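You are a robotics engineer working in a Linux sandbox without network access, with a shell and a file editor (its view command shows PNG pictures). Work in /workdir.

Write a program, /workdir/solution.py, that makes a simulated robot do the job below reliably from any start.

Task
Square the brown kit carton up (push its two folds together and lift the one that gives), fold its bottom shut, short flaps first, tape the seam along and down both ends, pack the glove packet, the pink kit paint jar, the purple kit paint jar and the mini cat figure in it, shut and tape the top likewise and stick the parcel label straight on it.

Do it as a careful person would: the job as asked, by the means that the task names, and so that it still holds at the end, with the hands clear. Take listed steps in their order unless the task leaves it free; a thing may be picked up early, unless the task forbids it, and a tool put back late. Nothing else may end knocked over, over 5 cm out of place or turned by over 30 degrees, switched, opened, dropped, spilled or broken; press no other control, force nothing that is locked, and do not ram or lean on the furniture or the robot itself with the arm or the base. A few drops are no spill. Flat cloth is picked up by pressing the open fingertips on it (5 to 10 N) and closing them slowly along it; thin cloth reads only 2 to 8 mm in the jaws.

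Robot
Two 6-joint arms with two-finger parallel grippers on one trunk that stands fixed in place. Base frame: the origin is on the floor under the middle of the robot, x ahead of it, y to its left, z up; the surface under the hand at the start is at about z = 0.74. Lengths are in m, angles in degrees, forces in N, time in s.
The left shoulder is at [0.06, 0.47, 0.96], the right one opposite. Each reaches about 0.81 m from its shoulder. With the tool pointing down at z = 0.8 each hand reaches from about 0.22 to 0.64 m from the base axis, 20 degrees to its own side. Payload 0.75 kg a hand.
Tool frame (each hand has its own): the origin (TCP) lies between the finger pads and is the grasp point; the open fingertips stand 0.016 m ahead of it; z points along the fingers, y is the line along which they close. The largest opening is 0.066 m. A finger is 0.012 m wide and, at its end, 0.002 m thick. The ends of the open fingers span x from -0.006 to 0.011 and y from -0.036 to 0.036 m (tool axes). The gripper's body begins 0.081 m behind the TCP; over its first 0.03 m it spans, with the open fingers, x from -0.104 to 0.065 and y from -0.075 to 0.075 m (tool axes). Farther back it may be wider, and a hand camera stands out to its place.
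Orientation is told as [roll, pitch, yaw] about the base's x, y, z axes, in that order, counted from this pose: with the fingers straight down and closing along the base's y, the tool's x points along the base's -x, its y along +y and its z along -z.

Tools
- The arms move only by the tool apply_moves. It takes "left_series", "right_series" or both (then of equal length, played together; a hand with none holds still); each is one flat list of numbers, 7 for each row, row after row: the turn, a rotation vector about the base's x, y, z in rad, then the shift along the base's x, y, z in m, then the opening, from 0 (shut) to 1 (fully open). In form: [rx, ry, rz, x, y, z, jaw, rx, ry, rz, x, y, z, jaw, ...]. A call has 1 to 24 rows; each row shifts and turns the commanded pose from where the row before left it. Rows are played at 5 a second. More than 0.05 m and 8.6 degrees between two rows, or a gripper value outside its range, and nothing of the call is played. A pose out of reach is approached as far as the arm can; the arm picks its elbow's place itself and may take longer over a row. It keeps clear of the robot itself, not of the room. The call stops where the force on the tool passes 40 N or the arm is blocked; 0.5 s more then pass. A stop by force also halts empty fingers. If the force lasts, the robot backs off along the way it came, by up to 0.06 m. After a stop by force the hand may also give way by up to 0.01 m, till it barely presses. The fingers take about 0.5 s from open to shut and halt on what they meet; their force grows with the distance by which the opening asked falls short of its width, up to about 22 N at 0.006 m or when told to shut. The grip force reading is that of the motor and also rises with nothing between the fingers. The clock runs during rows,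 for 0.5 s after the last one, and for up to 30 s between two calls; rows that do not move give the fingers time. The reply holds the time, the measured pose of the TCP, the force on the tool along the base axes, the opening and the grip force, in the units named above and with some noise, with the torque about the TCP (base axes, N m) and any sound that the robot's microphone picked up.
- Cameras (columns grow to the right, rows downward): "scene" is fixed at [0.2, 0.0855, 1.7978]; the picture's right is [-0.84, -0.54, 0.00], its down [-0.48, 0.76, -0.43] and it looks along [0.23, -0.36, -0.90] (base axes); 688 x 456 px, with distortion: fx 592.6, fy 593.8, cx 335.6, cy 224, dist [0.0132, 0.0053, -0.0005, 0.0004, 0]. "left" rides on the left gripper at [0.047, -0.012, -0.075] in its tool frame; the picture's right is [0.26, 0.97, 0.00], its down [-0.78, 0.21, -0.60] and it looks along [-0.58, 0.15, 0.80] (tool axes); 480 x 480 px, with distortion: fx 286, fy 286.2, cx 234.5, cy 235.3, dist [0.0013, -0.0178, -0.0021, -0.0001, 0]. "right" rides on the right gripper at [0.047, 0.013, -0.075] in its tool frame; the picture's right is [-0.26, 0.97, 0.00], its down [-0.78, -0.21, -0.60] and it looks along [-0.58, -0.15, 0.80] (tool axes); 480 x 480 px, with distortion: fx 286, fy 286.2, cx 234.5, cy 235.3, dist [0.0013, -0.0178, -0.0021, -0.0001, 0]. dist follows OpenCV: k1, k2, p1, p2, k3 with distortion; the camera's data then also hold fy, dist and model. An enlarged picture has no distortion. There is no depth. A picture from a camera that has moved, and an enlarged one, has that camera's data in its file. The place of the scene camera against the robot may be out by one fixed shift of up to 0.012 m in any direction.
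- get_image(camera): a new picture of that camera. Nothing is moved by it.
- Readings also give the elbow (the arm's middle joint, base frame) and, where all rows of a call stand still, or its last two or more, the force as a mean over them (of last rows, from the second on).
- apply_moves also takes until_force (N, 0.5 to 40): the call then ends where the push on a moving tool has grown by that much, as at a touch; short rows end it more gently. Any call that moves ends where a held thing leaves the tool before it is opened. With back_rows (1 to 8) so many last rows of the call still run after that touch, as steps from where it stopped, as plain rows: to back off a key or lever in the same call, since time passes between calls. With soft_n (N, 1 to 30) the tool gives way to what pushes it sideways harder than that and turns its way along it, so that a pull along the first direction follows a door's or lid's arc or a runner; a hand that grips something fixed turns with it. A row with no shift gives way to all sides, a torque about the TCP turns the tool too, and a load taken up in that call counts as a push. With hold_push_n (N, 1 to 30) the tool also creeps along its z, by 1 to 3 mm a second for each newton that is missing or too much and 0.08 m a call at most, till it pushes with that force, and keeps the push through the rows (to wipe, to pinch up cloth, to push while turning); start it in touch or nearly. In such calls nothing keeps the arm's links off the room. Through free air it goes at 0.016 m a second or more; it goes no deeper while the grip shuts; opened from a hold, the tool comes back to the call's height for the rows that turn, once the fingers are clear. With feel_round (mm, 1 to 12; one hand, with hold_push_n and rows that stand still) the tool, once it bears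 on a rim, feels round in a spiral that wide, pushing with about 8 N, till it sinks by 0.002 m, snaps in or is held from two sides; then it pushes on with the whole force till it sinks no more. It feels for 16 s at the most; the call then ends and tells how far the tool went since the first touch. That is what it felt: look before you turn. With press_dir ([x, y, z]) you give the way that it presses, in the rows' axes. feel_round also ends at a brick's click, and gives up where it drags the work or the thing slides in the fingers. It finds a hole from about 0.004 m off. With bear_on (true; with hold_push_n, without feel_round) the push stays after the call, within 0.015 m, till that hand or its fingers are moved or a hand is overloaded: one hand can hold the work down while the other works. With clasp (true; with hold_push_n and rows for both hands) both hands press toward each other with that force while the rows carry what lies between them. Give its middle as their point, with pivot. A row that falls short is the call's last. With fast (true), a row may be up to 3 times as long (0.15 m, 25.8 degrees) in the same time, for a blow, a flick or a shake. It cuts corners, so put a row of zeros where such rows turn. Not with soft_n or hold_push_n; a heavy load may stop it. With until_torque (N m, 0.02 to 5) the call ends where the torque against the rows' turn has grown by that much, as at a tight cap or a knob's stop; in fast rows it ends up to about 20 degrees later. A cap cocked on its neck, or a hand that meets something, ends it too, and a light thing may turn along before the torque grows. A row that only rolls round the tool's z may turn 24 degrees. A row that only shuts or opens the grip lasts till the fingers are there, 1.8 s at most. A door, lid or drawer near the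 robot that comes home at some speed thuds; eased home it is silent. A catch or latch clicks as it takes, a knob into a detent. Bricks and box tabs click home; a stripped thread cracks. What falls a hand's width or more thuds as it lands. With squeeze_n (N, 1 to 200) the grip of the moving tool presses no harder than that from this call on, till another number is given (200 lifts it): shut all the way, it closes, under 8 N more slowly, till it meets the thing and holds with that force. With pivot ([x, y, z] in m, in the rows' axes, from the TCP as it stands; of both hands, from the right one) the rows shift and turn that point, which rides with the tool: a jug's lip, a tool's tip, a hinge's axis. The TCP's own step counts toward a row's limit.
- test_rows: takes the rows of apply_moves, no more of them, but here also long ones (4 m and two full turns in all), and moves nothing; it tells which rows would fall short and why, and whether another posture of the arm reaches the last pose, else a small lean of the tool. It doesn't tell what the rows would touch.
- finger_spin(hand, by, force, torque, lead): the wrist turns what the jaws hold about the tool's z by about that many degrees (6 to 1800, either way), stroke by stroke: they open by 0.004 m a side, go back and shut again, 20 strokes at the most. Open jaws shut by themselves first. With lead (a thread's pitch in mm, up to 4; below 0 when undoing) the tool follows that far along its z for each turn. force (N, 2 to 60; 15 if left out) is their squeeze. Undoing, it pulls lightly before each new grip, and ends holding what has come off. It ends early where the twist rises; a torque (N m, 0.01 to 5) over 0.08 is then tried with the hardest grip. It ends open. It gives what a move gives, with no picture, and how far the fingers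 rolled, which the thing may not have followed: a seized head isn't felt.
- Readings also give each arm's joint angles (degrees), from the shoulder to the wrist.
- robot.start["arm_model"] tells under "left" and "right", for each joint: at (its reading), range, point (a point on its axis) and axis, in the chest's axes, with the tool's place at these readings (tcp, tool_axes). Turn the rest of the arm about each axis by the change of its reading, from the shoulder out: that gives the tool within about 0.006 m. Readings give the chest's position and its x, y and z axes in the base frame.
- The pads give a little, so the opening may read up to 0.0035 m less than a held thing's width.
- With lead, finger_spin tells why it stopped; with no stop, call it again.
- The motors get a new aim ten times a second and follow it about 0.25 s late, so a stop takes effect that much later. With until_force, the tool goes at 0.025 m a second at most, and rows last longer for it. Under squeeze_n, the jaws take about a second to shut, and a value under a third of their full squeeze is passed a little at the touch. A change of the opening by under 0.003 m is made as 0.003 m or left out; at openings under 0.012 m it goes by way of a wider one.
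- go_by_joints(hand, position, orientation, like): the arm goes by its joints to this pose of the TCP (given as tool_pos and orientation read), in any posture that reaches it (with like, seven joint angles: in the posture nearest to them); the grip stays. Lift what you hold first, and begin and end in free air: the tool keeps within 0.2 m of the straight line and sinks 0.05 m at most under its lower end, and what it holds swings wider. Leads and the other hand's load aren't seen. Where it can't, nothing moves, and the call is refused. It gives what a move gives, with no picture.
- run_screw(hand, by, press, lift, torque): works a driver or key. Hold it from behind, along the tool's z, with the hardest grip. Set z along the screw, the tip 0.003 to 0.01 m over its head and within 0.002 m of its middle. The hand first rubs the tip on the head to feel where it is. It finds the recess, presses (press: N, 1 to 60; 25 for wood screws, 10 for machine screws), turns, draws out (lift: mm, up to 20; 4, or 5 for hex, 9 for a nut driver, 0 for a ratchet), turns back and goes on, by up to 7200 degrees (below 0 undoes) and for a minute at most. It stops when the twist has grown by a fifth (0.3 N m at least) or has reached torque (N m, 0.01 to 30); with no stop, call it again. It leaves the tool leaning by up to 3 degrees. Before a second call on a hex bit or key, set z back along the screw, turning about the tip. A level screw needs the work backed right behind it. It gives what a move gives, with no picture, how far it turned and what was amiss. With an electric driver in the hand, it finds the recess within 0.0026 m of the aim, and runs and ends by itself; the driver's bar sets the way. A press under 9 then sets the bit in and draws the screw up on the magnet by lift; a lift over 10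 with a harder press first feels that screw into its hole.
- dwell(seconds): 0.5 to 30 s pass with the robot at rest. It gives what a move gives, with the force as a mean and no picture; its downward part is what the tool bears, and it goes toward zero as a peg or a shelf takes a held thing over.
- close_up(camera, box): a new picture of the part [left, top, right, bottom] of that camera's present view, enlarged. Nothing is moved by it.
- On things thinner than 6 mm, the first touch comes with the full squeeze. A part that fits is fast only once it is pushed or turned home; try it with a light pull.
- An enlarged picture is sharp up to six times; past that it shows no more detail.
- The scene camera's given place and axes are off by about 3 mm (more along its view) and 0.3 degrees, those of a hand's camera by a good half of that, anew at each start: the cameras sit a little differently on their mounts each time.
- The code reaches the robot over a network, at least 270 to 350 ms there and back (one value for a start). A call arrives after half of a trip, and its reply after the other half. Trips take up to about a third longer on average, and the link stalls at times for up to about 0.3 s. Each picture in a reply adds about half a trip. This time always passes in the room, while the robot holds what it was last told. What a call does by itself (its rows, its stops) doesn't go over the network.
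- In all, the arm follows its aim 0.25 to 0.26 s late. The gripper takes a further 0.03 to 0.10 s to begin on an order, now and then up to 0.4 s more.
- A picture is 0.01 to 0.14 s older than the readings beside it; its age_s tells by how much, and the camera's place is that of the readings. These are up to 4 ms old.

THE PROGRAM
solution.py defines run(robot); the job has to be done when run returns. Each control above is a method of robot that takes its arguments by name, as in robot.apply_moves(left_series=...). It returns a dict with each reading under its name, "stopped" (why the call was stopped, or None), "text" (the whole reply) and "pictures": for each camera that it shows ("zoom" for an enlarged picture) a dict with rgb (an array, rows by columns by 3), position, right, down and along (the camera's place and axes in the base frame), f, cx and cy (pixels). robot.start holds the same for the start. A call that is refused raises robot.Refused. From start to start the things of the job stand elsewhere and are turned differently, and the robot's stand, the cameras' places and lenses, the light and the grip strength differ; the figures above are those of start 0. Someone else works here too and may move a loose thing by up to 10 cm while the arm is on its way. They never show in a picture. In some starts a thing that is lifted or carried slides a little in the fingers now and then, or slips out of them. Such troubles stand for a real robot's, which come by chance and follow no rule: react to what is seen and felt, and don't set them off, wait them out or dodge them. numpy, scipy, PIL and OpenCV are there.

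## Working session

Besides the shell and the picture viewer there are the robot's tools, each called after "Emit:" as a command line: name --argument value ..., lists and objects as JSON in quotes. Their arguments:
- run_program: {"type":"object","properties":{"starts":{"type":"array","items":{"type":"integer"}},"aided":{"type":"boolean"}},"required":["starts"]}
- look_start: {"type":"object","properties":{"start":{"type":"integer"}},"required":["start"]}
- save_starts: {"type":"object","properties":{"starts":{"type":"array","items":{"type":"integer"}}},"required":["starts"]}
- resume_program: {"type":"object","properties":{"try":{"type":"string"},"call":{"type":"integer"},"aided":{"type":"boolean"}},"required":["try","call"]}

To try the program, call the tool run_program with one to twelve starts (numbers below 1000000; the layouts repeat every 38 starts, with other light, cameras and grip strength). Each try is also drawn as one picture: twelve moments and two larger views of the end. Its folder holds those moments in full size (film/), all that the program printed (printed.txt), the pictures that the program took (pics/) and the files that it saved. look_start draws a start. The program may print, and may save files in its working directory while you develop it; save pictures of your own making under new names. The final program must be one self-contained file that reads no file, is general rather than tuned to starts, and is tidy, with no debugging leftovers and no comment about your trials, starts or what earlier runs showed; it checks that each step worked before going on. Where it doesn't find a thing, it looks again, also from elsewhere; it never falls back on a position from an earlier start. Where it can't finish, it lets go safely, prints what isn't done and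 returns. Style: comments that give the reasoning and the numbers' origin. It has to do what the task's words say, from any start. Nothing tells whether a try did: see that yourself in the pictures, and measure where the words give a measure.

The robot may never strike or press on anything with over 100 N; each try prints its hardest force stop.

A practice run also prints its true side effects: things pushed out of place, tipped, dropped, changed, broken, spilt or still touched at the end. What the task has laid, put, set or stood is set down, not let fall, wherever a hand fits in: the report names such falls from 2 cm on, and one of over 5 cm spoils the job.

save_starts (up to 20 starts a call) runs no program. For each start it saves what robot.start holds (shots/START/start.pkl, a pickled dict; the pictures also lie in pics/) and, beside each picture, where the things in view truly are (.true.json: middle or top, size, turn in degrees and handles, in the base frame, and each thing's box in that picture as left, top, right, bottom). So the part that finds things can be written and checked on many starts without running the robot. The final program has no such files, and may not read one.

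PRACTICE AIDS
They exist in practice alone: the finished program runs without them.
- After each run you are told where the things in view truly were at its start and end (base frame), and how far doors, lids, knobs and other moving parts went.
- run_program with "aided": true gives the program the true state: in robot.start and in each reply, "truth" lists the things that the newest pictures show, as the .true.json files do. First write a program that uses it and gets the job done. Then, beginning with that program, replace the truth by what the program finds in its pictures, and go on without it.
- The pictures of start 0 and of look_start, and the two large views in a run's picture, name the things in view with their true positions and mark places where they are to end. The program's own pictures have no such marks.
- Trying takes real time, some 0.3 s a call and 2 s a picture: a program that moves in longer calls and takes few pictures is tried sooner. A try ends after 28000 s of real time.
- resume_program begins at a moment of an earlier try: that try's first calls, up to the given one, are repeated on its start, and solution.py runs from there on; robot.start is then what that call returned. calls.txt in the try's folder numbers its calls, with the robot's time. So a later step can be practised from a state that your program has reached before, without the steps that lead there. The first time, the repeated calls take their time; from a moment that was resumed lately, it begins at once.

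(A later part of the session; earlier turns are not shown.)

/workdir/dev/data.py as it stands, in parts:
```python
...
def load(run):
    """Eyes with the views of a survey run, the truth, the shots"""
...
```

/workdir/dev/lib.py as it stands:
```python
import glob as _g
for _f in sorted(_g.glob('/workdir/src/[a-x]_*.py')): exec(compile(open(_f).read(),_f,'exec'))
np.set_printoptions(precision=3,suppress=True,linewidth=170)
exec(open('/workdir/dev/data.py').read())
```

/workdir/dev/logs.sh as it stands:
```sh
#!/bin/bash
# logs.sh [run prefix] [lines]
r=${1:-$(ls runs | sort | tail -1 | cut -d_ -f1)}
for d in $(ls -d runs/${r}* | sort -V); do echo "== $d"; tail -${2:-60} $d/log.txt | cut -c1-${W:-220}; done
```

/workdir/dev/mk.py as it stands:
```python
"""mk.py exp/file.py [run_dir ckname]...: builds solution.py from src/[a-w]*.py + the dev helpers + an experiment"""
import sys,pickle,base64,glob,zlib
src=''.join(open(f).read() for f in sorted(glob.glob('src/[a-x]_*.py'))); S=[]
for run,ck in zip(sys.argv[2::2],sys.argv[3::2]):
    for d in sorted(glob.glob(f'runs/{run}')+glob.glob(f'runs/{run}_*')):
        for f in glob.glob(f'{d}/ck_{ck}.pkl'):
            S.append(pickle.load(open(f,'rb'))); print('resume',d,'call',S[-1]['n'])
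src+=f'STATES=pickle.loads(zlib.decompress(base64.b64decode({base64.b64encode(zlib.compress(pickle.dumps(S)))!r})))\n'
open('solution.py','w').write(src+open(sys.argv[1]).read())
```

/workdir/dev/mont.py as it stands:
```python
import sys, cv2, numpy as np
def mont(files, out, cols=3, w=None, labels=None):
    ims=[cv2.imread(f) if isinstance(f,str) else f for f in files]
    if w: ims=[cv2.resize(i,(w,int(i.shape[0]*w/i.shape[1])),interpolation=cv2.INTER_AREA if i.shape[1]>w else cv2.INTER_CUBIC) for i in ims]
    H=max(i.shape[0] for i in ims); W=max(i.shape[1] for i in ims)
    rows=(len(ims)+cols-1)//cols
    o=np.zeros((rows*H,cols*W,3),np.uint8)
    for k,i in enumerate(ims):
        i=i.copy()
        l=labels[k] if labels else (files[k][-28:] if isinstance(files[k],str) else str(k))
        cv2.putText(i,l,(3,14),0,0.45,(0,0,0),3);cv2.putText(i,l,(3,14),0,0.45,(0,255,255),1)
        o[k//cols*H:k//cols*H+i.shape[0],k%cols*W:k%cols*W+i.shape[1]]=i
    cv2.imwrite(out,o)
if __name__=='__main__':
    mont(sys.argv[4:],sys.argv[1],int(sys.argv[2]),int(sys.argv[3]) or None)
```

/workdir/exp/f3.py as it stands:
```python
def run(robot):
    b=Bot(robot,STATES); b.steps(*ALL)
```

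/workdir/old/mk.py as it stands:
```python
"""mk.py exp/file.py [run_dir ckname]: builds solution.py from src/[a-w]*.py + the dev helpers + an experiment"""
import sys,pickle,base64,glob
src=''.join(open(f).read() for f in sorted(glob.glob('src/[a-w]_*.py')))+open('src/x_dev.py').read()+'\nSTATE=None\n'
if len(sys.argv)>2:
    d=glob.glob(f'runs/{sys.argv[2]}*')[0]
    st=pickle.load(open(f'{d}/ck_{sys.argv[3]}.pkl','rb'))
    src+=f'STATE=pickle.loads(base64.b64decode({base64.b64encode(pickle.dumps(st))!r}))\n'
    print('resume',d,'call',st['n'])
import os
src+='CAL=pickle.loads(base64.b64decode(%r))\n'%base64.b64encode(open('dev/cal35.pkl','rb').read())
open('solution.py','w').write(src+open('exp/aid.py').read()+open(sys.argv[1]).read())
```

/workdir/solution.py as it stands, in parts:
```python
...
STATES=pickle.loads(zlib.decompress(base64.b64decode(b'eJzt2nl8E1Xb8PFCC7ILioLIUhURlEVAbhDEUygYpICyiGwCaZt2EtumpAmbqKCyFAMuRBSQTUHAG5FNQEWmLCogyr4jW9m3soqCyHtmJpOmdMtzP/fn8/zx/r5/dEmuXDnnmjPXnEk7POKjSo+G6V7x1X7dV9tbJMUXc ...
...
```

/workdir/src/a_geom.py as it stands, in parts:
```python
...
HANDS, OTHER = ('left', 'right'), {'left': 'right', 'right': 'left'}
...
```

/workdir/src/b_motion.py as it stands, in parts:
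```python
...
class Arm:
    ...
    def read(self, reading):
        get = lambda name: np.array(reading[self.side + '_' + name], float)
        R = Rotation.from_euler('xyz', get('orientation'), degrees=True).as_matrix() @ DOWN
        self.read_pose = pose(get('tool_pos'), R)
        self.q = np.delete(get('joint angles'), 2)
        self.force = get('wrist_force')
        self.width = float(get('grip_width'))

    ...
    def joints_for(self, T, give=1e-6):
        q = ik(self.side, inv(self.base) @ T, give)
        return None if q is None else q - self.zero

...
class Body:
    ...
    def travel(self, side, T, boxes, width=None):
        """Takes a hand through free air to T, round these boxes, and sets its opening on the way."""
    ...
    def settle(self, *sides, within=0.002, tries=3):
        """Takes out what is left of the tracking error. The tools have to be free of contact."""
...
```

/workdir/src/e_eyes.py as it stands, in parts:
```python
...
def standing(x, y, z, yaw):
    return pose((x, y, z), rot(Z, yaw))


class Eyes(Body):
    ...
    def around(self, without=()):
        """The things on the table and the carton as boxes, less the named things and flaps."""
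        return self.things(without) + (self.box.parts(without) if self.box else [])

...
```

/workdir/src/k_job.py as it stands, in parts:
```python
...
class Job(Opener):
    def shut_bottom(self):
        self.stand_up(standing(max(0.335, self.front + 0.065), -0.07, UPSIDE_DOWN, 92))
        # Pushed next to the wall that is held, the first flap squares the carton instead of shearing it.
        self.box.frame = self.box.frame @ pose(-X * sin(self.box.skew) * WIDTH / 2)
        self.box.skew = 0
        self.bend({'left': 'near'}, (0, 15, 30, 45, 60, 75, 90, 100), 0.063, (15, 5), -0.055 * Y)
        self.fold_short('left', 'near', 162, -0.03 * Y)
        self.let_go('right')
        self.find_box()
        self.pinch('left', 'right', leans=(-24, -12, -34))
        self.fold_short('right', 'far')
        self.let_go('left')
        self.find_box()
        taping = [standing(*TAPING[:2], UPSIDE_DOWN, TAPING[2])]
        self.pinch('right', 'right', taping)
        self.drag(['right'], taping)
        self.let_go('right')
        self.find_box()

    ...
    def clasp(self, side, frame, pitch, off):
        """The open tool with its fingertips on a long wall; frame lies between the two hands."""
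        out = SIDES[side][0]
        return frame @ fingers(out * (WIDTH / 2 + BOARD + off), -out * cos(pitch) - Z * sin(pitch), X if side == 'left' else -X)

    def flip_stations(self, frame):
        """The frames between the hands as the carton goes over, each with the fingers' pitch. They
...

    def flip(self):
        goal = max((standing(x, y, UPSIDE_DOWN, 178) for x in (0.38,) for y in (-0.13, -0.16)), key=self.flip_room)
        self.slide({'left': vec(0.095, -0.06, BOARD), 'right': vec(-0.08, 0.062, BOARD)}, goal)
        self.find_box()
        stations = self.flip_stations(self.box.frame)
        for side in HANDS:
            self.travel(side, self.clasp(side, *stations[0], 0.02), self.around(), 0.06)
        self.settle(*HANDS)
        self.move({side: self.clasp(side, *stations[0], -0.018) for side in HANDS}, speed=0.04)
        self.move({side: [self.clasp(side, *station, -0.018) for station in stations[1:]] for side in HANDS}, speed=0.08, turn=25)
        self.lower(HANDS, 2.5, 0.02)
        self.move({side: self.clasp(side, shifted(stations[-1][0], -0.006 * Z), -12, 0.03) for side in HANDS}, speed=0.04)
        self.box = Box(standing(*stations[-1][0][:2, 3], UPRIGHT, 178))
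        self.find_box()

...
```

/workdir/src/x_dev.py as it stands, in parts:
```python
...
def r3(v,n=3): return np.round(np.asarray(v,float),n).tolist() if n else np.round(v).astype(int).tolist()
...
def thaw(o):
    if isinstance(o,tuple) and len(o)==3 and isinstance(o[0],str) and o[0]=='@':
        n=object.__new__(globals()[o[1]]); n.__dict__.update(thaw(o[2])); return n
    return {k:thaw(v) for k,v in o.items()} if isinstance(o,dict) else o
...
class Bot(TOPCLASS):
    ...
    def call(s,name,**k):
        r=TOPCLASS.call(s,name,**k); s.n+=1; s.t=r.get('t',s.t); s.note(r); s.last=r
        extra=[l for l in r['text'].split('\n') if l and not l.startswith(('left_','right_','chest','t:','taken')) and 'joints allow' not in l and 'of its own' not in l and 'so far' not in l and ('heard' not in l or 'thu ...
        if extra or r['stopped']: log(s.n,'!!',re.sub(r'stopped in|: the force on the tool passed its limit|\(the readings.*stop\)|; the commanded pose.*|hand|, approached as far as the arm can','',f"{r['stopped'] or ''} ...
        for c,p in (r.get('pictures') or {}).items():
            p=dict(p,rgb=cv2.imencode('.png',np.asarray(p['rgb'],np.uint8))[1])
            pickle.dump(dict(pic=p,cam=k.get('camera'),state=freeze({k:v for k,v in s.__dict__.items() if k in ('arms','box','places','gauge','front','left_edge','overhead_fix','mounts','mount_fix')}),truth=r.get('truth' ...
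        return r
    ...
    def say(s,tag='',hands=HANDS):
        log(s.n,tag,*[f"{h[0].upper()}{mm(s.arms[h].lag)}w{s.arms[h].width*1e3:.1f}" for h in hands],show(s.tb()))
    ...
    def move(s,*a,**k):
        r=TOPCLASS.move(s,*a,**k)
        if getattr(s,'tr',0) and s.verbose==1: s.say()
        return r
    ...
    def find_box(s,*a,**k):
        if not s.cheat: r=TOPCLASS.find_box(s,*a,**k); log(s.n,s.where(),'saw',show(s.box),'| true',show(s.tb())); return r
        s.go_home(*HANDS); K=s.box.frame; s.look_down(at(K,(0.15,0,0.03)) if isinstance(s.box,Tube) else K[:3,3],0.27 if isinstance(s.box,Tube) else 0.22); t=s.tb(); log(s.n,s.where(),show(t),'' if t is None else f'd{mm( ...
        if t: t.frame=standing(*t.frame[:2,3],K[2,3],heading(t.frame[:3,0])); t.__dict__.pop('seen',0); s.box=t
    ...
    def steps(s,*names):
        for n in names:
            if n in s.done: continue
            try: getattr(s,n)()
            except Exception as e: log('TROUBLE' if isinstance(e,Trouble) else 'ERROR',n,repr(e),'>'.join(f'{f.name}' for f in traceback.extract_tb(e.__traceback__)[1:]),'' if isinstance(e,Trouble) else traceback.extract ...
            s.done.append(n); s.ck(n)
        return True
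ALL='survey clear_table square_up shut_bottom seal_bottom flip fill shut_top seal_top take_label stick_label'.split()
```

Emit:
resume_program --try "084_start7" --call 316 --aided true

```text
start 7: the program ran to its end; ended at 808 s after 126 calls; force stops 1, the hardest at 40 N; side effects: kit carton is still touched; kit carton back is still touched; picture: runs/094_start7/film.png
truly, at the start (base frame, m): brown kit carton middle [0.417, -0.251, 0.742], turned -78.0 degrees; glove packet middle [0.494, -0.038, 0.753], turned 94.0 degrees; brown kit carton inside top [0.374, -0.26, 0.818], turned -78.0 degrees; kit paint jar middle [0.52, 0.164, 0.765], turned -27.0 degrees; kit paint jar middle [0.619, -0.094, 0.765], turned -123.0 degrees; mini cat figure middle [0.375, 0.024, 0.778], turned 122.0 degrees; parcel label middle [0.617, 0.068, 0.815], turned -84.0 degrees; brown kit carton left wall middle [0.41, -0.217, 0.748], turned to 2.0 degrees (shut 90.0, open 0.0); brown kit carton left bottom flap middle [0.327, -0.234, 0.748], turned to 0.0 degrees (shut 90.0, open 0.0); brown kit carton front bottom flap middle [0.33, -0.269, 0.742], turned to 0.0 degrees (shut 90.0, open 0.0); brown kit carton back wall middle [0.448, -0.398, 0.751], turned to 178.0 degrees (shut 90.0, open 0.0); brown kit carton back bottom flap middle [0.361, -0.416, 0.751], turned to 0.0 degrees (shut 90.0, open 0.0); brown kit carton left top flap middle [0.493, -0.199, 0.748], turned to 0.0 degrees (shut 90.0, open 0.0); brown kit carton front top flap middle [0.504, -0.233, 0.742], turned to 0.0 degrees (shut 90.0, open 0.0); brown kit carton back top flap middle [0.535, -0.38, 0.751], turned to 0.0 degrees (shut 90.0, open 0.0); red tape gun middle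 [0.487, -0.636, 0.769], turned -10.0 degrees
truly, at the end (base frame, m): brown kit carton middle [0.392, -0.235, 0.911], turned -3.0 degrees; glove packet middle [0.6, 0.35, 0.753], turned -151.0 degrees; brown kit carton inside top [0.398, -0.15, 0.934], turned -3.0 degrees; kit paint jar middle [0.37, 0.375, 0.765], turned 12.0 degrees; kit paint jar middle [0.453, 0.303, 0.765], turned 26.0 degrees; mini cat figure middle [0.453, 0.377, 0.778], turned 145.0 degrees; parcel label middle [0.617, 0.068, 0.815], turned -84.0 degrees; brown kit carton back wall middle [0.403, -0.087, 0.871], turned to 92.1 degrees (shut 90.0, open 0.0); brown kit carton front bottom flap middle [0.397, -0.186, 0.95], turned to 90.3 degrees (shut 90.0, open 0.0); brown kit carton back top flap middle [0.395, -0.111, 0.785], turned to 0.6 degrees (shut 90.0, open 0.0); brown kit carton back bottom flap middle [0.406, -0.111, 0.929], turned to 90.4 degrees (shut 90.0, open 0.0); brown kit carton front top flap middle [0.384, -0.257, 0.825], turned to 1.1 degrees (shut 90.0, open 0.0); brown kit carton right bottom flap middle [0.475, -0.153, 0.928], turned to 93.1 degrees (shut 90.0, open 0.0); brown kit carton left bottom flap middle [0.328, -0.146, 0.941], turned to 90.8 degrees (shut 90.0, open 0.0); brown kit carton right wall middle [0.509, -0.168, 0.883], turned to 87.9 degrees (shut 90.0, open 0.0); brown kit carton left wall middle [0.286, -0.155, 0.899], turned to 87.9 degrees (shut 90.0, open 0.0)
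truly, parts that move: brown kit carton left wall turns from 90 (shut) to 0 (open) degrees: 2 at the start, 2 to 89.2 on the way, 87.9 at the end; brown kit carton left bottom flap turns from 90 (shut) to 0 (open) degrees: 0 at the start, 0 to 91.1 on the way, 90.8 at the end; brown kit carton front bottom flap turns from 90 (shut) to 0 (open) degrees: 0 at the start, -1.4 to 90.4 on the way, 90.3 at the end; brown kit carton back wall turns from 90 (shut) to 0 (open) degrees: 178 at the start, 90.8 to 178 on the way, 92.1 at the end; brown kit carton back bottom flap turns from 90 (shut) to 0 (open) degrees: 0 at the start, -1.1 to 90.4 on the way, 90.4 at the end; brown kit carton left top flap turns from 90 (shut) to 0 (open) degrees: 0 at the start, -0.2 to 0 on the way, -0.2 at the end; brown kit carton front top flap turns from 90 (shut) to 0 (open) degrees: 0 at the start, 0 to 5.6 on the way, 1.1 at the end; brown kit carton back top flap turns from 90 (shut) to 0 (open) degrees: 0 at the start, -1.5 to 3.7 on the way, 0.6 at the end
```

```bash
cd /workdir; W=260 dev/logs.sh 094 30; ls runs/094_start7 | head -30; cat runs/094_start7/cks.txt
```

```text
== runs/094_start7
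resumed 316 ['survey', 'clear_table', 'square_up', 'shut_bottom']
316 best seal>fold_long>bend left [0.0, -40.0, -20.0, -0.6] 4
316 best seal>fold_long>bend right [0.0, -40.0, 270.0, 0.0] 4
333 seal [388, -141, 917] h136.8 sk1.6 n90 f93 l51 r53 d[3, 5],2
341 gun w21.8 [1, 3, 0]
409 tape  F -31 -24 -3 17 S -74 -58 -41 -25 -8 18 35 53 71 88 S N -5 -12 -33 N snap125 | lat,rot [-5, -7] [5, 4]
422 seal [388, -136, 917] h137.1 sk2.0 n91 f93 l90 r90 d[0, 6],0
434 flip [381, -159, 917] h178.0 sk2.0 n91 f93 l90 r90 d[1, 1],-0
439 !!  row 5 (left ) at 40 N  flip
440 !!  row 7 (left ): the arm was blocked ( on something outside) flip
TROUBLE flip Trouble('the left hand cannot reach [ 0.39 -0.04  0.83]') flip>move>move 
calls.txt
ck_seal_bottom.pkl
cks.txt
film
film.png
log.txt
pics
printed.txt
shot_0333.pkl
shot_0341.pkl
shot_0422.pkl
shot_0434.pkl
shot_0442.pkl
solution.py
seal_bottom 422 764
```

View /workdir/runs/094_start7/film.png

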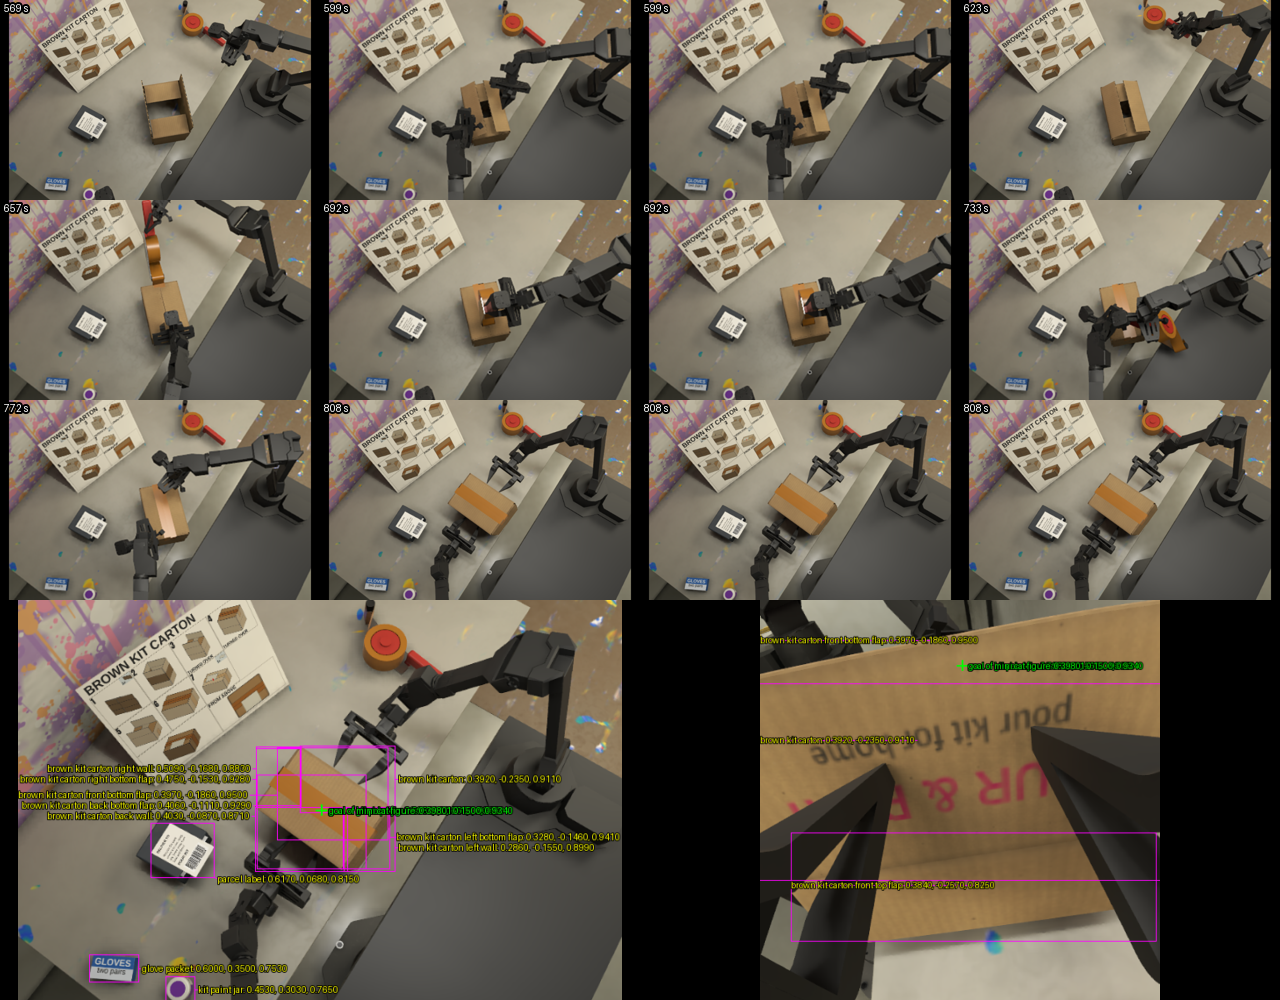

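```bash
cd /workdir; ls runs/094_start7/film; tail -12 runs/094_start7/calls.txt | cut -c1-300; cat exp/e35.py 2>/dev/null || cat old/*/e35.py old/e35.py
```

```text
00_569s.png
01_599s.png
02_599s.png
03_623s.png
04_657s.png
05_692s.png
06_692s.png
07_733s.png
08_772s.png
09_808s.png
10_808s.png
11_808s.png
431 780.9 s apply_moves
432 785.2 s apply_moves
433 787.6 s apply_moves
434 788.0 s close_up
435 794.2 s apply_moves
436 799.6 s apply_moves
437 800.7 s apply_moves
438 801.8 s apply_moves
439 803.9 s apply_moves
440 806.2 s apply_moves
441 807.2 s apply_moves
442 807.5 s get_image
def run(robot):
    b=Bot(robot,STATE); C=V(0.39,-0.1,0.9); W=Wf(b); a=b.right
    D=0.078
    def hold(B,side,p,sg,off=0):
        out=SIDES[side][0]
        return B@fingers(out*(WIDTH/2+BOARD+off),-out*cos(p)-Z*sin(p),sg*X)
    def where(z,dry):
        if DRY: return dry
        b.look(C,0.25); T=true_box(b); x=T[:3,0]*np.sign(-T[0,0]); B=pose((T[0,3],T[1,3],z),rot(Z,heading(x))); log('where',r3(B[:3,3]),round(heading(x)),'zdir',r3(T[:3,2],2),r3(T[2,3])); return B
    B0=where(0.917-D,pose((0.435,-0.06,0.917-D),rot(Z,168))); B1=pose((0.39,-0.14,0.917-D),rot(Z,178)); sg={'left':1,'right':-1}; SQ=-0.015
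    b.move({s:[hold(B0,s,35,sg[s],0.02),hold(B0,s,35,sg[s],SQ),hold(B1,s,35,sg[s],SQ),hold(B1,s,35,sg[s],0.03)] for s in HANDS},speed=0.05); b.watch()
    B0=where(0.917-D,B1); PI=12
    b.move({s:hold(B0,s,PI,sg[s],0.012) for s in HANDS},jaws=dict(left=0.06,right=0.06)); b.settle(*HANDS)
    SQ=-0.018
    b.move({s:hold(B0,s,PI,sg[s],SQ) for s in HANDS},speed=0.04); b.watch(); b.ck('clasp')
    mid=pose((0.40,-0.13,0.92),rot(Z,178)); B1=pose((0.39,-0.12,0.8455-0.102+D),rot(Z,178)@rot(Y,180))
    S=[(shifted(B0,0.02*Z),PI)]+[(mid@pose(R=rot(Y,f)),PI*cos(f)) for f in range(0,181,15)]+[(shifted(B1,0.02*Z),-PI),(B1,-PI)]
    for i,j in ((0,2),(2,5),(5,8),(8,11),(11,14),(14,15),(15,16)):
        b.move({s:[hold(B,s,p,sg[s],SQ) for B,p in S[i:j]] for s in HANDS},speed=0.08,turn=25); b.watch()
        if not DRY:
            T=true_box(b); e=inv(S[j-1][0])@T; log('   box in plan',r3(e[:3,3]*1e3,0),r3(e[:3,0],2),r3(e[:3,2],2))
        if i in (2,5,11): b.look(C,0.25)
    b.move({s:hold(shifted(B1,-0.005*Z),s,-PI,sg[s],SQ) for s in HANDS},speed=0.03); b.watch()
    b.move({s:hold(B1,s,-PI,sg[s],0.03) for s in HANDS},speed=0.04); where(0.8455,B1); b.angles(); b.ck('upright')
```

```bash
cd /workdir; cat dev/plan.py; cat /tmp/p4.py; cat > /tmp/t1.py <<'E'
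exec(open('/workdir/dev/lib.py').read())
b=object.__new__(Bot); b.__dict__.update(thaw(pickle.load(open('/workdir/runs/094_start7/ck_seal_bottom.pkl','rb')))); b.left,b.right=b.arms['left'],b.arms['right']
S=b.flip_stations(standing(0.381,-0.159,0.917,178))
for K,p in S:
    print(r3(K[:3,3]),round(p),*[r3(b.arms[s].joints_for(b.clasp(s,K,p,-0.018),0.01),0) for s in HANDS])
print(b.left.zero,b.right.zero)
E
python3 /tmp/t1.py
```

```text
"""kinematic stand-in: Dry(start) has the true layout and perfect arms"""
exec(open('/workdir/dev/lib.py').read())
import sys,traceback,copy
DB=pickle.load(open('/workdir/dev/db.pkl','rb')); FRICTION[:]=0; SAG[:]=0
class Fake:
    class Refused(Exception): pass
    def __init__(s,start):
        s.start=pickle.load(open(f'/workdir/shots/{start}/start.pkl','rb')); s.rd=dict(s.start); s.n=s.rows=0; s.cmd={}; s.hold=0.002
        for h in HANDS: s.put(h,HOME[h]); s.start.update({k:v for k,v in s.rd.items() if k!='pictures'})
    def put(s,h,T):
        q=ik(h,T); s.cmd[h]=T
        if q is not None: s.rd[h+'_joint angles']=list(np.insert(q,2,0))
        s.rd[h+'_tool_pos']=list(T[:3,3]); s.rd[h+'_orientation']=Rotation.from_matrix(T[:3,:3]@DOWN.T).as_euler('xyz',degrees=True)
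    def reply(s): s.n+=1; return dict(s.rd,text='',stopped=None,pictures={})
    def apply_moves(s,left_series=None,right_series=None,**k):
        s.rows+=len(left_series or right_series)//7
        for h,r in (('left',left_series),('right',right_series)):
            if r:
                T=s.cmd[h]
                for row in np.reshape(r,(-1,7)): T=pose(T[:3,3]+row[3:6],Rotation.from_rotvec(row[:3]).as_matrix()@T[:3,:3])
                s.put(h,T); s.rd[h+'_grip_width']=max(row[6]*0.066,s.hold if 'squeeze_n' in k or s.rd[h+'_grip_width']==s.hold else 0)
        return s.reply()
    def __getattr__(s,n): return lambda **k:s.reply()
class Dry(TOPCLASS):
    def __init__(s,start):
        F=Fake(start); st=pickle.load(open(f'/workdir/shots/{start}/start.pkl','rb')); R=copy.copy(F.start)
        s.mk=None; F.start=st; TOPCLASS.__init__(s,F)
        for h in HANDS: s.arms[h].read(F.rd); s.arms[h].restart()
        d=DB[start]; s.places=dict(d['places']); s.box=Tube(d['flat']); s.front,s.left_edge=d['edges'] or (0.25,0.42)
        s.places.setdefault(LEAFLET,standing(0.68,-0.25,TABLE,0)); s.places.setdefault(GUN,standing(0.52,-0.64,0.769,5)); s.notes=[]; s.start=start
    def ck(s,n): pass
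    def lower(s,*a,**k): pass
    def pin_ledge(s,w,h): K=s.box.frame; TOPCLASS.pin_ledge(s,w,h); s.box.frame=K; return 0
    def roll(s,face,along,slope,off):
        TOPCLASS.roll(s,face,along,slope,off); return ['rip'] if off<0 else []
    def feel_table(s,*a): TOPCLASS.feel_table(s,*a); return 0
    def check_place(s,side,name): return np.eye(4)
    def find_box(s,*a,**k): s.go_home(*HANDS); return True
    def find_again(s,name): raise Trouble('find again '+name)
    def rate(s,*a,**k): s.found=TOPCLASS.rate(s,*a,**k); return s.found
    def best(s,side,make,*a,**k):
        o=TOPCLASS.best(s,side,make,*a,**k); s.rate(side,[make(*o)],*a[1:4]); s.notes.append(f"{sys._getframe(1).f_code.co_name[:6]}.{side[0]}{s.found[0]*1e3:.0f}"); s.way=o; return o
    def pick(s,side,name,T):
        s.robot.hold=SIZES[name][1]; s.notes.append(f"{side[0]}:{name[:3]}{np.degrees(np.arccos(min(1,-T[2,2]))):.0f}"); return TOPCLASS.pick(s,side,name,T)
    def take_gun(s): s.robot.hold=0.022; TOPCLASS.take_gun(s)
    def return_gun(s): TOPCLASS.return_gun(s); s.robot.hold=0.002
    def release(s,*a): s.robot.hold=0.002; return TOPCLASS.release(s,*a)
def each(f,starts=None):
    from multiprocessing import Pool
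    global _f; _f=f
    with Pool(2) as p:
        for line in p.imap(_one,starts or [int(a) for a in sys.argv[1:]] or range(38)): print(line,flush=True)
def _one(start):
    b=Dry(start); t0=time.time()
    try: r=_f(b) or ''
    except Trouble as e: r=f'TROUBLE {e} in '+'>'.join(f.name for f in traceback.extract_tb(e.__traceback__)[2:])
    return f"{start} {' '.join(b.notes)} {r} [{b.robot.n} calls {b.robot.rows} rows {time.time()-t0:.0f}s]"
def why(b,side,path,boxes,width=0.0):
    arm=b.arms[side]; out=[]
    for T in path:
        q=arm.joints_for(T)
        if q is None: out.append('ik'); continue
        R=b.room(side,[],width); pts=at(T,R.points); g=[gap(pts,[x]) for x in boxes]; k=int(np.argmin(g))
        w=R.points[np.argmin([gap(p[None],[boxes[k]]) for p in pts])]
        out.append(f"s{slack(side,q)*1e3:.0f} a{R.clearance(q)*1e3:.0f} g{g[k]*1e3:.0f}#{k-len(boxes)}{mm(w)} q{r3(q,0)}")
    return '\n   '.join(out)
exec(open('/workdir/dev/plan.py').read())
def f(b):
    b.clear_table(); b.notes.clear()
    if b.start in (3,30,28,34,29): b.box=Tube(standing(0.35,-0.19,TABLE,-90)@pose(-LEDGE*vec(1,1,0)),80)
    else: b.square_up()
    b.notes.clear()
    for n in 'shut_bottom seal flip fill shut_top seal take_label stick_label'.split(): getattr(b,n)()
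    b.notes=[n for n in b.notes if ':' not in n and int(re.findall(r'-?\d+$',n)[0])<8]
each(f)
[0.381, -0.159, 0.839] 12 [47, 52, 83, 118, 52, 40] [8, 36, 127, 92, 79, 16]
[0.381, -0.159, 0.859] 12 [47, 50, 84, 117, 52, 42] [8, 32, 128, 91, 79, 19]
[0.4, -0.159, 0.92] 12 [46, 44, 81, 108, 50, 54] [7, 22, 125, 87, 79, 32]
[0.4, -0.159, 0.92] 12 [46, 43, 84, 114, 48, 34] [8, 22, 127, 91, 78, 15]
[0.4, -0.159, 0.92] 10 [47, 43, 85, 120, 48, 14] [8, 22, 129, 95, 79, -3]
[0.4, -0.159, 0.92] 8 [47, 44, 86, 125, 50, -5] [7, 24, 129, 97, 82, -21]
[0.4, -0.159, 0.92] 6 [47, 46, 85, 127, 54, -22] [7, 26, 128, 98, 85, -37]
[0.4, -0.159, 0.92] 3 [46, 47, 83, 125, 58, -36] [7, 29, 126, 97, 88, -52]
[0.4, -0.159, 0.92] 0 [45, 49, 81, 122, 60, -48] [7, 30, 124, 94, 90, -65]
[0.4, -0.159, 0.92] -3 [44, 50, 78, 117, 61, -59] [6, 30, 121, 90, 91, -78]
[0.4, -0.159, 0.92] -6 [44, 50, 76, 112, 61, -70] [6, 30, 120, 87, 90, -91]
[0.4, -0.159, 0.92] -8 [44, 49, 75, 107, 59, -81] [6, 28, 119, 85, 88, -103]
[0.4, -0.159, 0.92] -10 [44, 47, 76, 105, 56, -93] [7, 26, 120, 84, 85, -116]
[0.4, -0.159, 0.92] -12 [45, 45, 78, 104, 53, -108] [7, 23, 122, 85, 81, -131]
[0.4, -0.159, 0.92] -12 [46, 43, 81, 107, 49, -125] [8, 21, 125, 87, 79, -147]
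[0.39, -0.159, 0.829] -12 [46, 54, 81, 117, 52, -138] [8, 37, 125, 91, 79, -163]
[-0.003  0.024 -0.038 -1.182 -1.72  -0.553] [-0.727 -0.033 -0.349  3.111 -3.595  1.823]
```

View /workdir/runs/094_start7/film/09_808s.png

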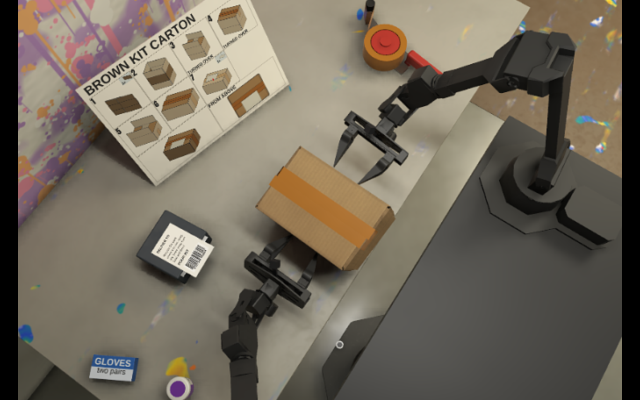

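```bash
cd /workdir; python3 - <<'E'
s=open('src/k_job.py').read()
s=s.replace("""    def flip(self):
        goal = max(""","""    def swivel(self):
        goal = max(""").replace("""        self.find_box()
        stations = self.flip_stations(self.box.frame)
""","""        self.find_box()

    def flip(self):
        stations = self.flip_stations(self.box.frame)
""")
open('src/k_job.py','w').write(s)
E
sed -i 's/seal_bottom flip/seal_bottom swivel flip/' src/x_dev.py; sed -i 's/seal flip/seal swivel flip/' /tmp/p4.py
cat > exp/f9.py <<'E'
def run(robot):
    b=Bot(robot,STATES); b.steps(*ALL[:6])
    s=b
    def F(tag): s.say(tag+' '+' '.join(str(r3(a.force,0)) for a in s.arms.values()))
    stations = s.flip_stations(s.box.frame)
    for side in HANDS: s.travel(side, s.clasp(side, *stations[0], 0.02), s.around(), 0.06)
    s.settle(*HANDS); F('free')
    for off in (0.006,0,-0.004,-0.008,-0.012):
        s.move({side: s.clasp(side, *stations[0], off) for side in HANDS}, speed=0.04); F(f'off {off}')
    for st in stations[1:]:
        ok=s.move({side: s.clasp(side, *st, off) for side in HANDS}, speed=0.08, turn=25); F('st')
        if not ok: break
    s.call('get_image',camera='scene')
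E
python3 dev/mk.py exp/f9.py 094_start7 seal_bottom
```

```text
resume runs/094_start7 call 422
```

Emit:
resume_program --try "094_start7" --call 422 --aided true

```text
start 7: the program ran to its end; ended at 837 s after 41 calls; force stops 0; side effects: kit carton is still touched; kit carton back is still touched; picture: runs/095_start7/film.png
truly, at the start (base frame, m): brown kit carton middle [0.417, -0.251, 0.742], turned -78.0 degrees; glove packet middle [0.494, -0.038, 0.753], turned 94.0 degrees; brown kit carton inside top [0.374, -0.26, 0.818], turned -78.0 degrees; kit paint jar middle [0.52, 0.164, 0.765], turned -27.0 degrees; kit paint jar middle [0.619, -0.094, 0.765], turned -123.0 degrees; mini cat figure middle [0.375, 0.024, 0.778], turned 122.0 degrees; parcel label middle [0.617, 0.068, 0.815], turned -84.0 degrees; brown kit carton left wall middle [0.41, -0.217, 0.748], turned to 2.0 degrees (shut 90.0, open 0.0); brown kit carton left bottom flap middle [0.327, -0.234, 0.748], turned to 0.0 degrees (shut 90.0, open 0.0); brown kit carton front bottom flap middle [0.33, -0.269, 0.742], turned to 0.0 degrees (shut 90.0, open 0.0); brown kit carton back wall middle [0.448, -0.398, 0.751], turned to 178.0 degrees (shut 90.0, open 0.0); brown kit carton back bottom flap middle [0.361, -0.416, 0.751], turned to 0.0 degrees (shut 90.0, open 0.0); brown kit carton left top flap middle [0.493, -0.199, 0.748], turned to 0.0 degrees (shut 90.0, open 0.0); brown kit carton front top flap middle [0.504, -0.233, 0.742], turned to 0.0 degrees (shut 90.0, open 0.0); brown kit carton back top flap middle [0.535, -0.38, 0.751], turned to 0.0 degrees (shut 90.0, open 0.0); red tape gun middle [0.487, -0.636, 0.769], turned -10.0 degrees
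truly, at the end (base frame, m): brown kit carton middle [0.388, -0.236, 0.807], turned 176.0 degrees; glove packet middle [0.6, 0.35, 0.753], turned -151.0 degrees; brown kit carton inside top [0.393, -0.163, 0.756], turned 176.0 degrees; kit paint jar middle [0.37, 0.375, 0.765], turned 12.0 degrees; kit paint jar middle [0.453, 0.303, 0.765], turned 26.0 degrees; mini cat figure middle [0.453, 0.377, 0.778], turned 145.0 degrees; parcel label middle [0.617, 0.068, 0.815], turned -84.0 degrees; brown kit carton back wall middle [0.394, -0.083, 0.795], turned to 92.1 degrees (shut 90.0, open 0.0); brown kit carton back top flap middle [0.395, -0.076, 0.883], turned to -0.4 degrees (shut 90.0, open 0.0); brown kit carton front top flap middle [0.389, -0.229, 0.895], turned to -0.8 degrees (shut 90.0, open 0.0); brown kit carton front bottom flap middle [0.391, -0.202, 0.753], turned to 90.3 degrees (shut 90.0, open 0.0); brown kit carton back bottom flap middle [0.391, -0.125, 0.747], turned to 90.3 degrees (shut 90.0, open 0.0); brown kit carton right bottom flap middle [0.317, -0.156, 0.755], turned to 90.7 degrees (shut 90.0, open 0.0); brown kit carton left bottom flap middle [0.464, -0.17, 0.754], turned to 90.2 degrees (shut 90.0, open 0.0); brown kit carton right wall middle [0.28, -0.151, 0.801], turned to 87.9 degrees (shut 90.0, open 0.0); brown kit carton left wall middle [0.503, -0.168, 0.801], turned to 87.9 degrees (shut 90.0, open 0.0)
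truly, parts that move: brown kit carton left wall turns from 90 (shut) to 0 (open) degrees: 2 at the start, 2 to 89.2 on the way, 87.9 at the end; brown kit carton left bottom flap turns from 90 (shut) to 0 (open) degrees: 0 at the start, 0 to 91.1 on the way, 90.2 at the end; brown kit carton front bottom flap turns from 90 (shut) to 0 (open) degrees: 0 at the start, -1.4 to 90.4 on the way, 90.3 at the end; brown kit carton back wall turns from 90 (shut) to 0 (open) degrees: 178 at the start, 90.8 to 178 on the way, 92.1 at the end; brown kit carton back bottom flap turns from 90 (shut) to 0 (open) degrees: 0 at the start, -1.1 to 90.4 on the way, 90.3 at the end; brown kit carton left top flap turns from 90 (shut) to 0 (open) degrees: 0 at the start, -0.2 to 0 on the way, -0.2 at the end; brown kit carton front top flap turns from 90 (shut) to 0 (open) degrees: 0 at the start, -1.1 to 5.6 on the way, -0.8 at the end; brown kit carton back top flap turns from 90 (shut) to 0 (open) degrees: 0 at the start, -1.5 to 3.7 on the way, -0.4 at the end
```

```bash
cd /workdir; W=200 dev/logs.sh
```

```text
== runs/095_start7
resumed 422 ['survey', 'clear_table', 'square_up', 'shut_bottom', 'seal_bottom']
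437 swivel [385, -156, 917] h174.2 sk2.0 n91 f93 l90 r90 d[5, 4],-4
442 free [-6, 5, 4] [4, -2, -8] L[0, 1, -2]w60.5 R[0, -1, 1]w60.5 [385, -156, 917] h174.2 sk2.0 n91 f93 l90 r90
443 off 0.006 [-7, 6, 4] [-3, -1, -2] L[1, 2, -1]w60.5 R[1, -1, 3]w60.5 [385, -156, 917] h174.2 sk2.0 n91 f93 l90 r90
444 off 0 [-6, 8, 4] [-3, -2, 1] L[1, 1, 0]w60.5 R[3, -1, 3]w60.5 [385, -156, 917] h174.2 sk2.0 n91 f93 l90 r90
445 off -0.004 [-8, 14, 6] [-1, -9, 1] L[4, 4, -1]w60.5 R[4, -4, 3]w60.5 [387, -155, 917] h174.0 sk2.0 n91 f93 l90 r90
446 off -0.008 [-9, 22, 8] [-4, -15, 5] L[8, 8, -1]w60.8 R[6, -8, 3]w60.1 [390, -156, 917] h172.8 sk2.0 n91 f93 l90 r90
447 off -0.012 [-10, 29, 8] [-6, -23, 8] L[13, 12, 0]w60.8 R[7, -12, 3]w60.1 [393, -156, 917] h172.2 sk2.0 n91 f93 l90 r90
448 st [9, 3, -10] [5, -11, -6] L[9, 14, -20]w60.5 R[4, -8, 2]w60.1 [391, -145, 926] h172.3 tilt7 sk2.1 n91 f93 l90 r90
449 st [10, 4, -10] [0, -11, -4] L[11, 12, -22]w60.5 R[6, -9, 4]w60.1 [407, -145, 987] h175.7 tilt9 sk2.1 n91 f93 l90 r90
450 st [10, 4, -9] [5, -13, -4] L[13, 12, -19]w60.5 R[4, -10, 3]w60.1 [388, -145, 985] h176.3 tilt17 sk2.1 n91 f93 l90 r90
451 st [8, 6, -4] [0, -13, 4] L[15, 14, -15]w60.5 R[5, -9, 0]w60.5 [372, -145, 978] h176.9 tilt30 sk2.1 n91 f93 l90 r90
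452 st [3, 12, 2] [-2, -13, 4] L[15, 13, -11]w60.5 R[3, -9, -1]w60.5 [356, -146, 967] h176.8 tilt44 sk2.1 n91 f93 l90 r90
453 st [-6, 18, 3] [-7, -11, 4] L[16, 12, -7]w60.5 R[5, -9, 2]w60.5 [345, -147, 954] h178.2 tilt60 sk2.1 n91 f93 l90 r90
454 st [-6, 18, 3] [-6, -10, 3] L[15, 12, -5]w60.5 R[4, -8, 0]w60.5 [336, -147, 936] h177.7 tilt74 sk2.1 n91 f92 l90 r90
455 st [-6, 16, 4] [-6, -11, 2] L[14, 10, -2]w60.5 R[4, -10, 1]w60.5 [334, -150, 918] h-125.5 tilt90 sk2.1 n90 f92 l90 r90
456 st [-7, 19, 4] [-6, -11, 2] L[15, 11, -2]w60.5 R[4, -10, 0]w60.5 [436, -157, 925] h175.1 tilt75 sk-2.1 n91? f93? l-0 r-1
457 st [-6, 18, 2] [0, -13, -8] L[14, 11, -3]w60.5 R[6, -11, -2]w60.5 [434, -157, 930] h175.1 tilt61 sk-2.1 n91? f93? l-0 r-1
458 st [1, 11, -5] [2, -14, -7] L[14, 10, -4]w60.5 R[7, -12, -1]w60.5 [431, -158, 936] h174.9 tilt45 sk-2.1 n91? f93? l-0 r-1
459 st [9, 5, -6] [7, -13, -6] L[11, 11, -11]w60.5 R[5, -12, -1]w60.5 [423, -156, 936] h175.3 tilt31 sk-2.1 n91? f93? l-0 r-1
460 st [9, 5, -7] [8, -14, -5] L[12, 12, -16]w60.5 R[6, -11, 1]w60.5 [418, -154, 938] h175.3 tilt17 sk-2.1 n91? f93? l-0 r-1
461 st [11, 4, -7] [7, -12, -4] L[14, 13, -17]w60.5 R[4, -9, 1]w60.5 [412, -152, 939] h175.8 tilt8 sk-2.1 n91? f93? l-0 r-1
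462 st [-5, 21, 3] [-5, -17, 5] L[14, 14, -9]w60.5 R[6, -9, 0]w60.5 [402, -152, 852] h175.9 tilt5 sk-2.1 n91? f93? l-0 r-1
```

```bash
cd /workdir; sed -i 's/\*stations\[0\], -0.018)/*stations[0], -0.009)/; s/\*station, -0.018)/*station, -0.009)/' src/k_job.py; python3 dev/mk.py exp/f3.py 095_start7 swivel
```

```text
resume runs/095_start7 call 437
```

Emit:
resume_program --try "095_start7" --call 437 --aided true

```text
start 7: the program ran to its end; ended at 1154 s after 185 calls; force stops 2, the hardest at 48 N; side effects: none; picture: runs/096_start7/film.png
truly, at the start (base frame, m): brown kit carton middle [0.417, -0.251, 0.742], turned -78.0 degrees; glove packet middle [0.494, -0.038, 0.753], turned 94.0 degrees; brown kit carton inside top [0.374, -0.26, 0.818], turned -78.0 degrees; kit paint jar middle [0.52, 0.164, 0.765], turned -27.0 degrees; kit paint jar middle [0.619, -0.094, 0.765], turned -123.0 degrees; mini cat figure middle [0.375, 0.024, 0.778], turned 122.0 degrees; parcel label middle [0.617, 0.068, 0.815], turned -84.0 degrees; brown kit carton left wall middle [0.41, -0.217, 0.748], turned to 2.0 degrees (shut 90.0, open 0.0); brown kit carton left bottom flap middle [0.327, -0.234, 0.748], turned to 0.0 degrees (shut 90.0, open 0.0); brown kit carton front bottom flap middle [0.33, -0.269, 0.742], turned to 0.0 degrees (shut 90.0, open 0.0); brown kit carton back wall middle [0.448, -0.398, 0.751], turned to 178.0 degrees (shut 90.0, open 0.0); brown kit carton back bottom flap middle [0.361, -0.416, 0.751], turned to 0.0 degrees (shut 90.0, open 0.0); brown kit carton left top flap middle [0.493, -0.199, 0.748], turned to 0.0 degrees (shut 90.0, open 0.0); brown kit carton front top flap middle [0.504, -0.233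, 0.742], turned to 0.0 degrees (shut 90.0, open 0.0); brown kit carton back top flap middle [0.535, -0.38, 0.751], turned to 0.0 degrees (shut 90.0, open 0.0); red tape gun middle [0.487, -0.636, 0.769], turned -10.0 degrees
truly, at the end (base frame, m): brown kit carton middle [0.322, -0.217, 0.792], turned 134.0 degrees; glove packet middle [0.422, -0.189, 0.76], turned -141.0 degrees; brown kit carton inside top [0.377, -0.164, 0.748], turned 134.0 degrees; kit paint jar middle [0.338, -0.191, 0.768], turned 57.0 degrees; kit paint jar middle [0.407, -0.128, 0.768], turned -31.0 degrees; mini cat figure middle [0.371, -0.161, 0.782], turned 129.0 degrees; parcel label middle [0.617, 0.068, 0.815], turned -84.0 degrees; brown kit carton front top flap middle [0.298, -0.24, 0.862], turned to -61.0 degrees (shut 90.0, open 0.0); brown kit carton left top flap middle [0.426, -0.216, 0.839], turned to 89.7 degrees (shut 90.0, open 0.0); brown kit carton left wall middle [0.453, -0.243, 0.792], turned to 88.0 degrees (shut 90.0, open 0.0); brown kit carton right top flap middle [0.313, -0.096, 0.871], turned to 33.6 degrees (shut 90.0, open 0.0); brown kit carton front bottom flap middle [0.349, -0.191, 0.742], turned to 90.0 degrees (shut 90.0, open 0.0); brown kit carton left bottom flap middle [0.426, -0.216, 0.745], turned to 89.7 degrees (shut 90.0, open 0.0); brown kit carton back top flap middle [0.448, -0.089, 0.871], turned to -42.8 degrees (shut 90.0, open 0.0); brown kit carton right wall middle [0.298, -0.081, 0.792], turned to 88.0 degrees (shut 90.0, open 0.0); red tape gun middle [0.49, -0.641, 0.769], turned -10.0 degrees
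truly, parts that move: brown kit carton left wall turns from 90 (shut) to 0 (open) degrees: 2 at the start, 2 to 88 on the way, 88 at the end; brown kit carton left bottom flap turns from 90 (shut) to 0 (open) degrees: 0 at the start, 0 to 91.1 on the way, 89.7 at the end; brown kit carton front bottom flap turns from 90 (shut) to 0 (open) degrees: 0 at the start, 0 to 90.4 on the way, 90 at the end; brown kit carton back wall turns from 90 (shut) to 0 (open) degrees: 178 at the start, 92 to 178 on the way, 92 at the end; brown kit carton back bottom flap turns from 90 (shut) to 0 (open) degrees: 0 at the start, 0 to 90.4 on the way, 90 at the end; brown kit carton left top flap turns from 90 (shut) to 0 (open) degrees: 0 at the start, -6.3 to 149 on the way, 89.7 at the end; brown kit carton front top flap turns from 90 (shut) to 0 (open) degrees: 0 at the start, -104.4 to 0.1 on the way, -61 at the end; brown kit carton back top flap turns from 90 (shut) to 0 (open) degrees: 0 at the start, -71.9 to 9.1 on the way, -42.8 at the end
```

```bash
cd /workdir; W=260 dev/logs.sh
```

```text
== runs/096_start7
resumed 437 ['survey', 'clear_table', 'square_up', 'shut_bottom', 'seal_bottom', 'swivel']
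454 flip [399, -155, 844] h176.3 sk-2.0 n1 f-0 l0 r-1 d[9, 1],-2
471 fill [389, -177, 844] h179.0 sk-2.0 n1 f-0 l-43 r-61 d[-10, -22],3
488 fill>shift_box [349, -36, 844] h95.2 sk-2.0 n-1 f0 l-43 r-61 d[10, -1],5
564 in box [('glove', [-52, -15, -85], 85, 0), ('kit p', [4, 46, -76], -77, 0), ('kit p', [2, -47, -76], 16, 0), ('mini ', [5, 2, -63], -5, 0)]
578 fill>shift_box [375, -161, 844] h130.4 sk-2.0 n-1 f-1 l-42 r-61 d[0, -1],-1
614 !!  row 1 (right ) at 48 N  shut_top>fold_short>bend>trace
616 !!  row 5 (right ) at 40 N  shut_top>fold_short>bend
621 shut_top [387, -159, 844] h134.0 sk-2.0 n34 f90 l-43 r-61 d[11, 1],4
TROUBLE seal_top Trouble('the left hand has no room') seal_top>seal>fold_long>bend>best>best 
```

```bash
cd /workdir; d=runs/096_start7; sed -n '578,625p' $d/calls.txt | tr '\n' ';' | sed 's/ s apply_moves//g'; ls $d/film $d/pics; python3 dev/mont.py v/a.png 3 500 $d/film/0[6-9]*.png $d/film/1*.png
```

```text
578 1071.0 s close_up;579 1074.7;580 1075.8;581 1077.6;582 1081.6;583 1082.7;584 1083.7;585 1085.2;586 1086.5;587 1087.7;588 1088.9;589 1090.2;590 1091.2;591 1092.2;592 1093.4;593 1094.4;594 1095.7;595 1096.9;596 1098.3;597 1099.6;598 1100.6;599 1109.4 s dwell;600 1111.3;601 1112.4;602 1117.8;603 1118.9;604 1120.0;605 1121.0;606 1122.4;607 1123.7;608 1124.9;609 1126.2;610 1127.5;611 1128.7;612 1129.8;613 1130.8;614 1132.0;615 1140.9 s dwell;616 1142.7;617 1143.8;618 1145.2;619 1148.7;620 1151.9;621 1152.3 s close_up;622 1153.3 s get_image;runs/096_start7/film:
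00_765s.png
01_810s.png
02_854s.png
03_854s.png
04_900s.png
05_948s.png
06_998s.png
07_1053s.png
08_1109s.png
09_1109s.png
10_1153s.png
11_1154s.png

runs/096_start7/pics:
492_zoom.json
492_zoom.png
510_zoom.json
510_zoom.png
528_zoom.json
528_zoom.png
546_zoom.json
546_zoom.png
549_left.json
549_left.png
565_left.json
565_left.png
585_left.json
585_left.png
607_left.json
607_left.png
624_zoom.json
624_zoom.png
639_zoom.json
639_zoom.png
683_zoom.json
683_zoom.png
684_scene.json
684_scene.png
```

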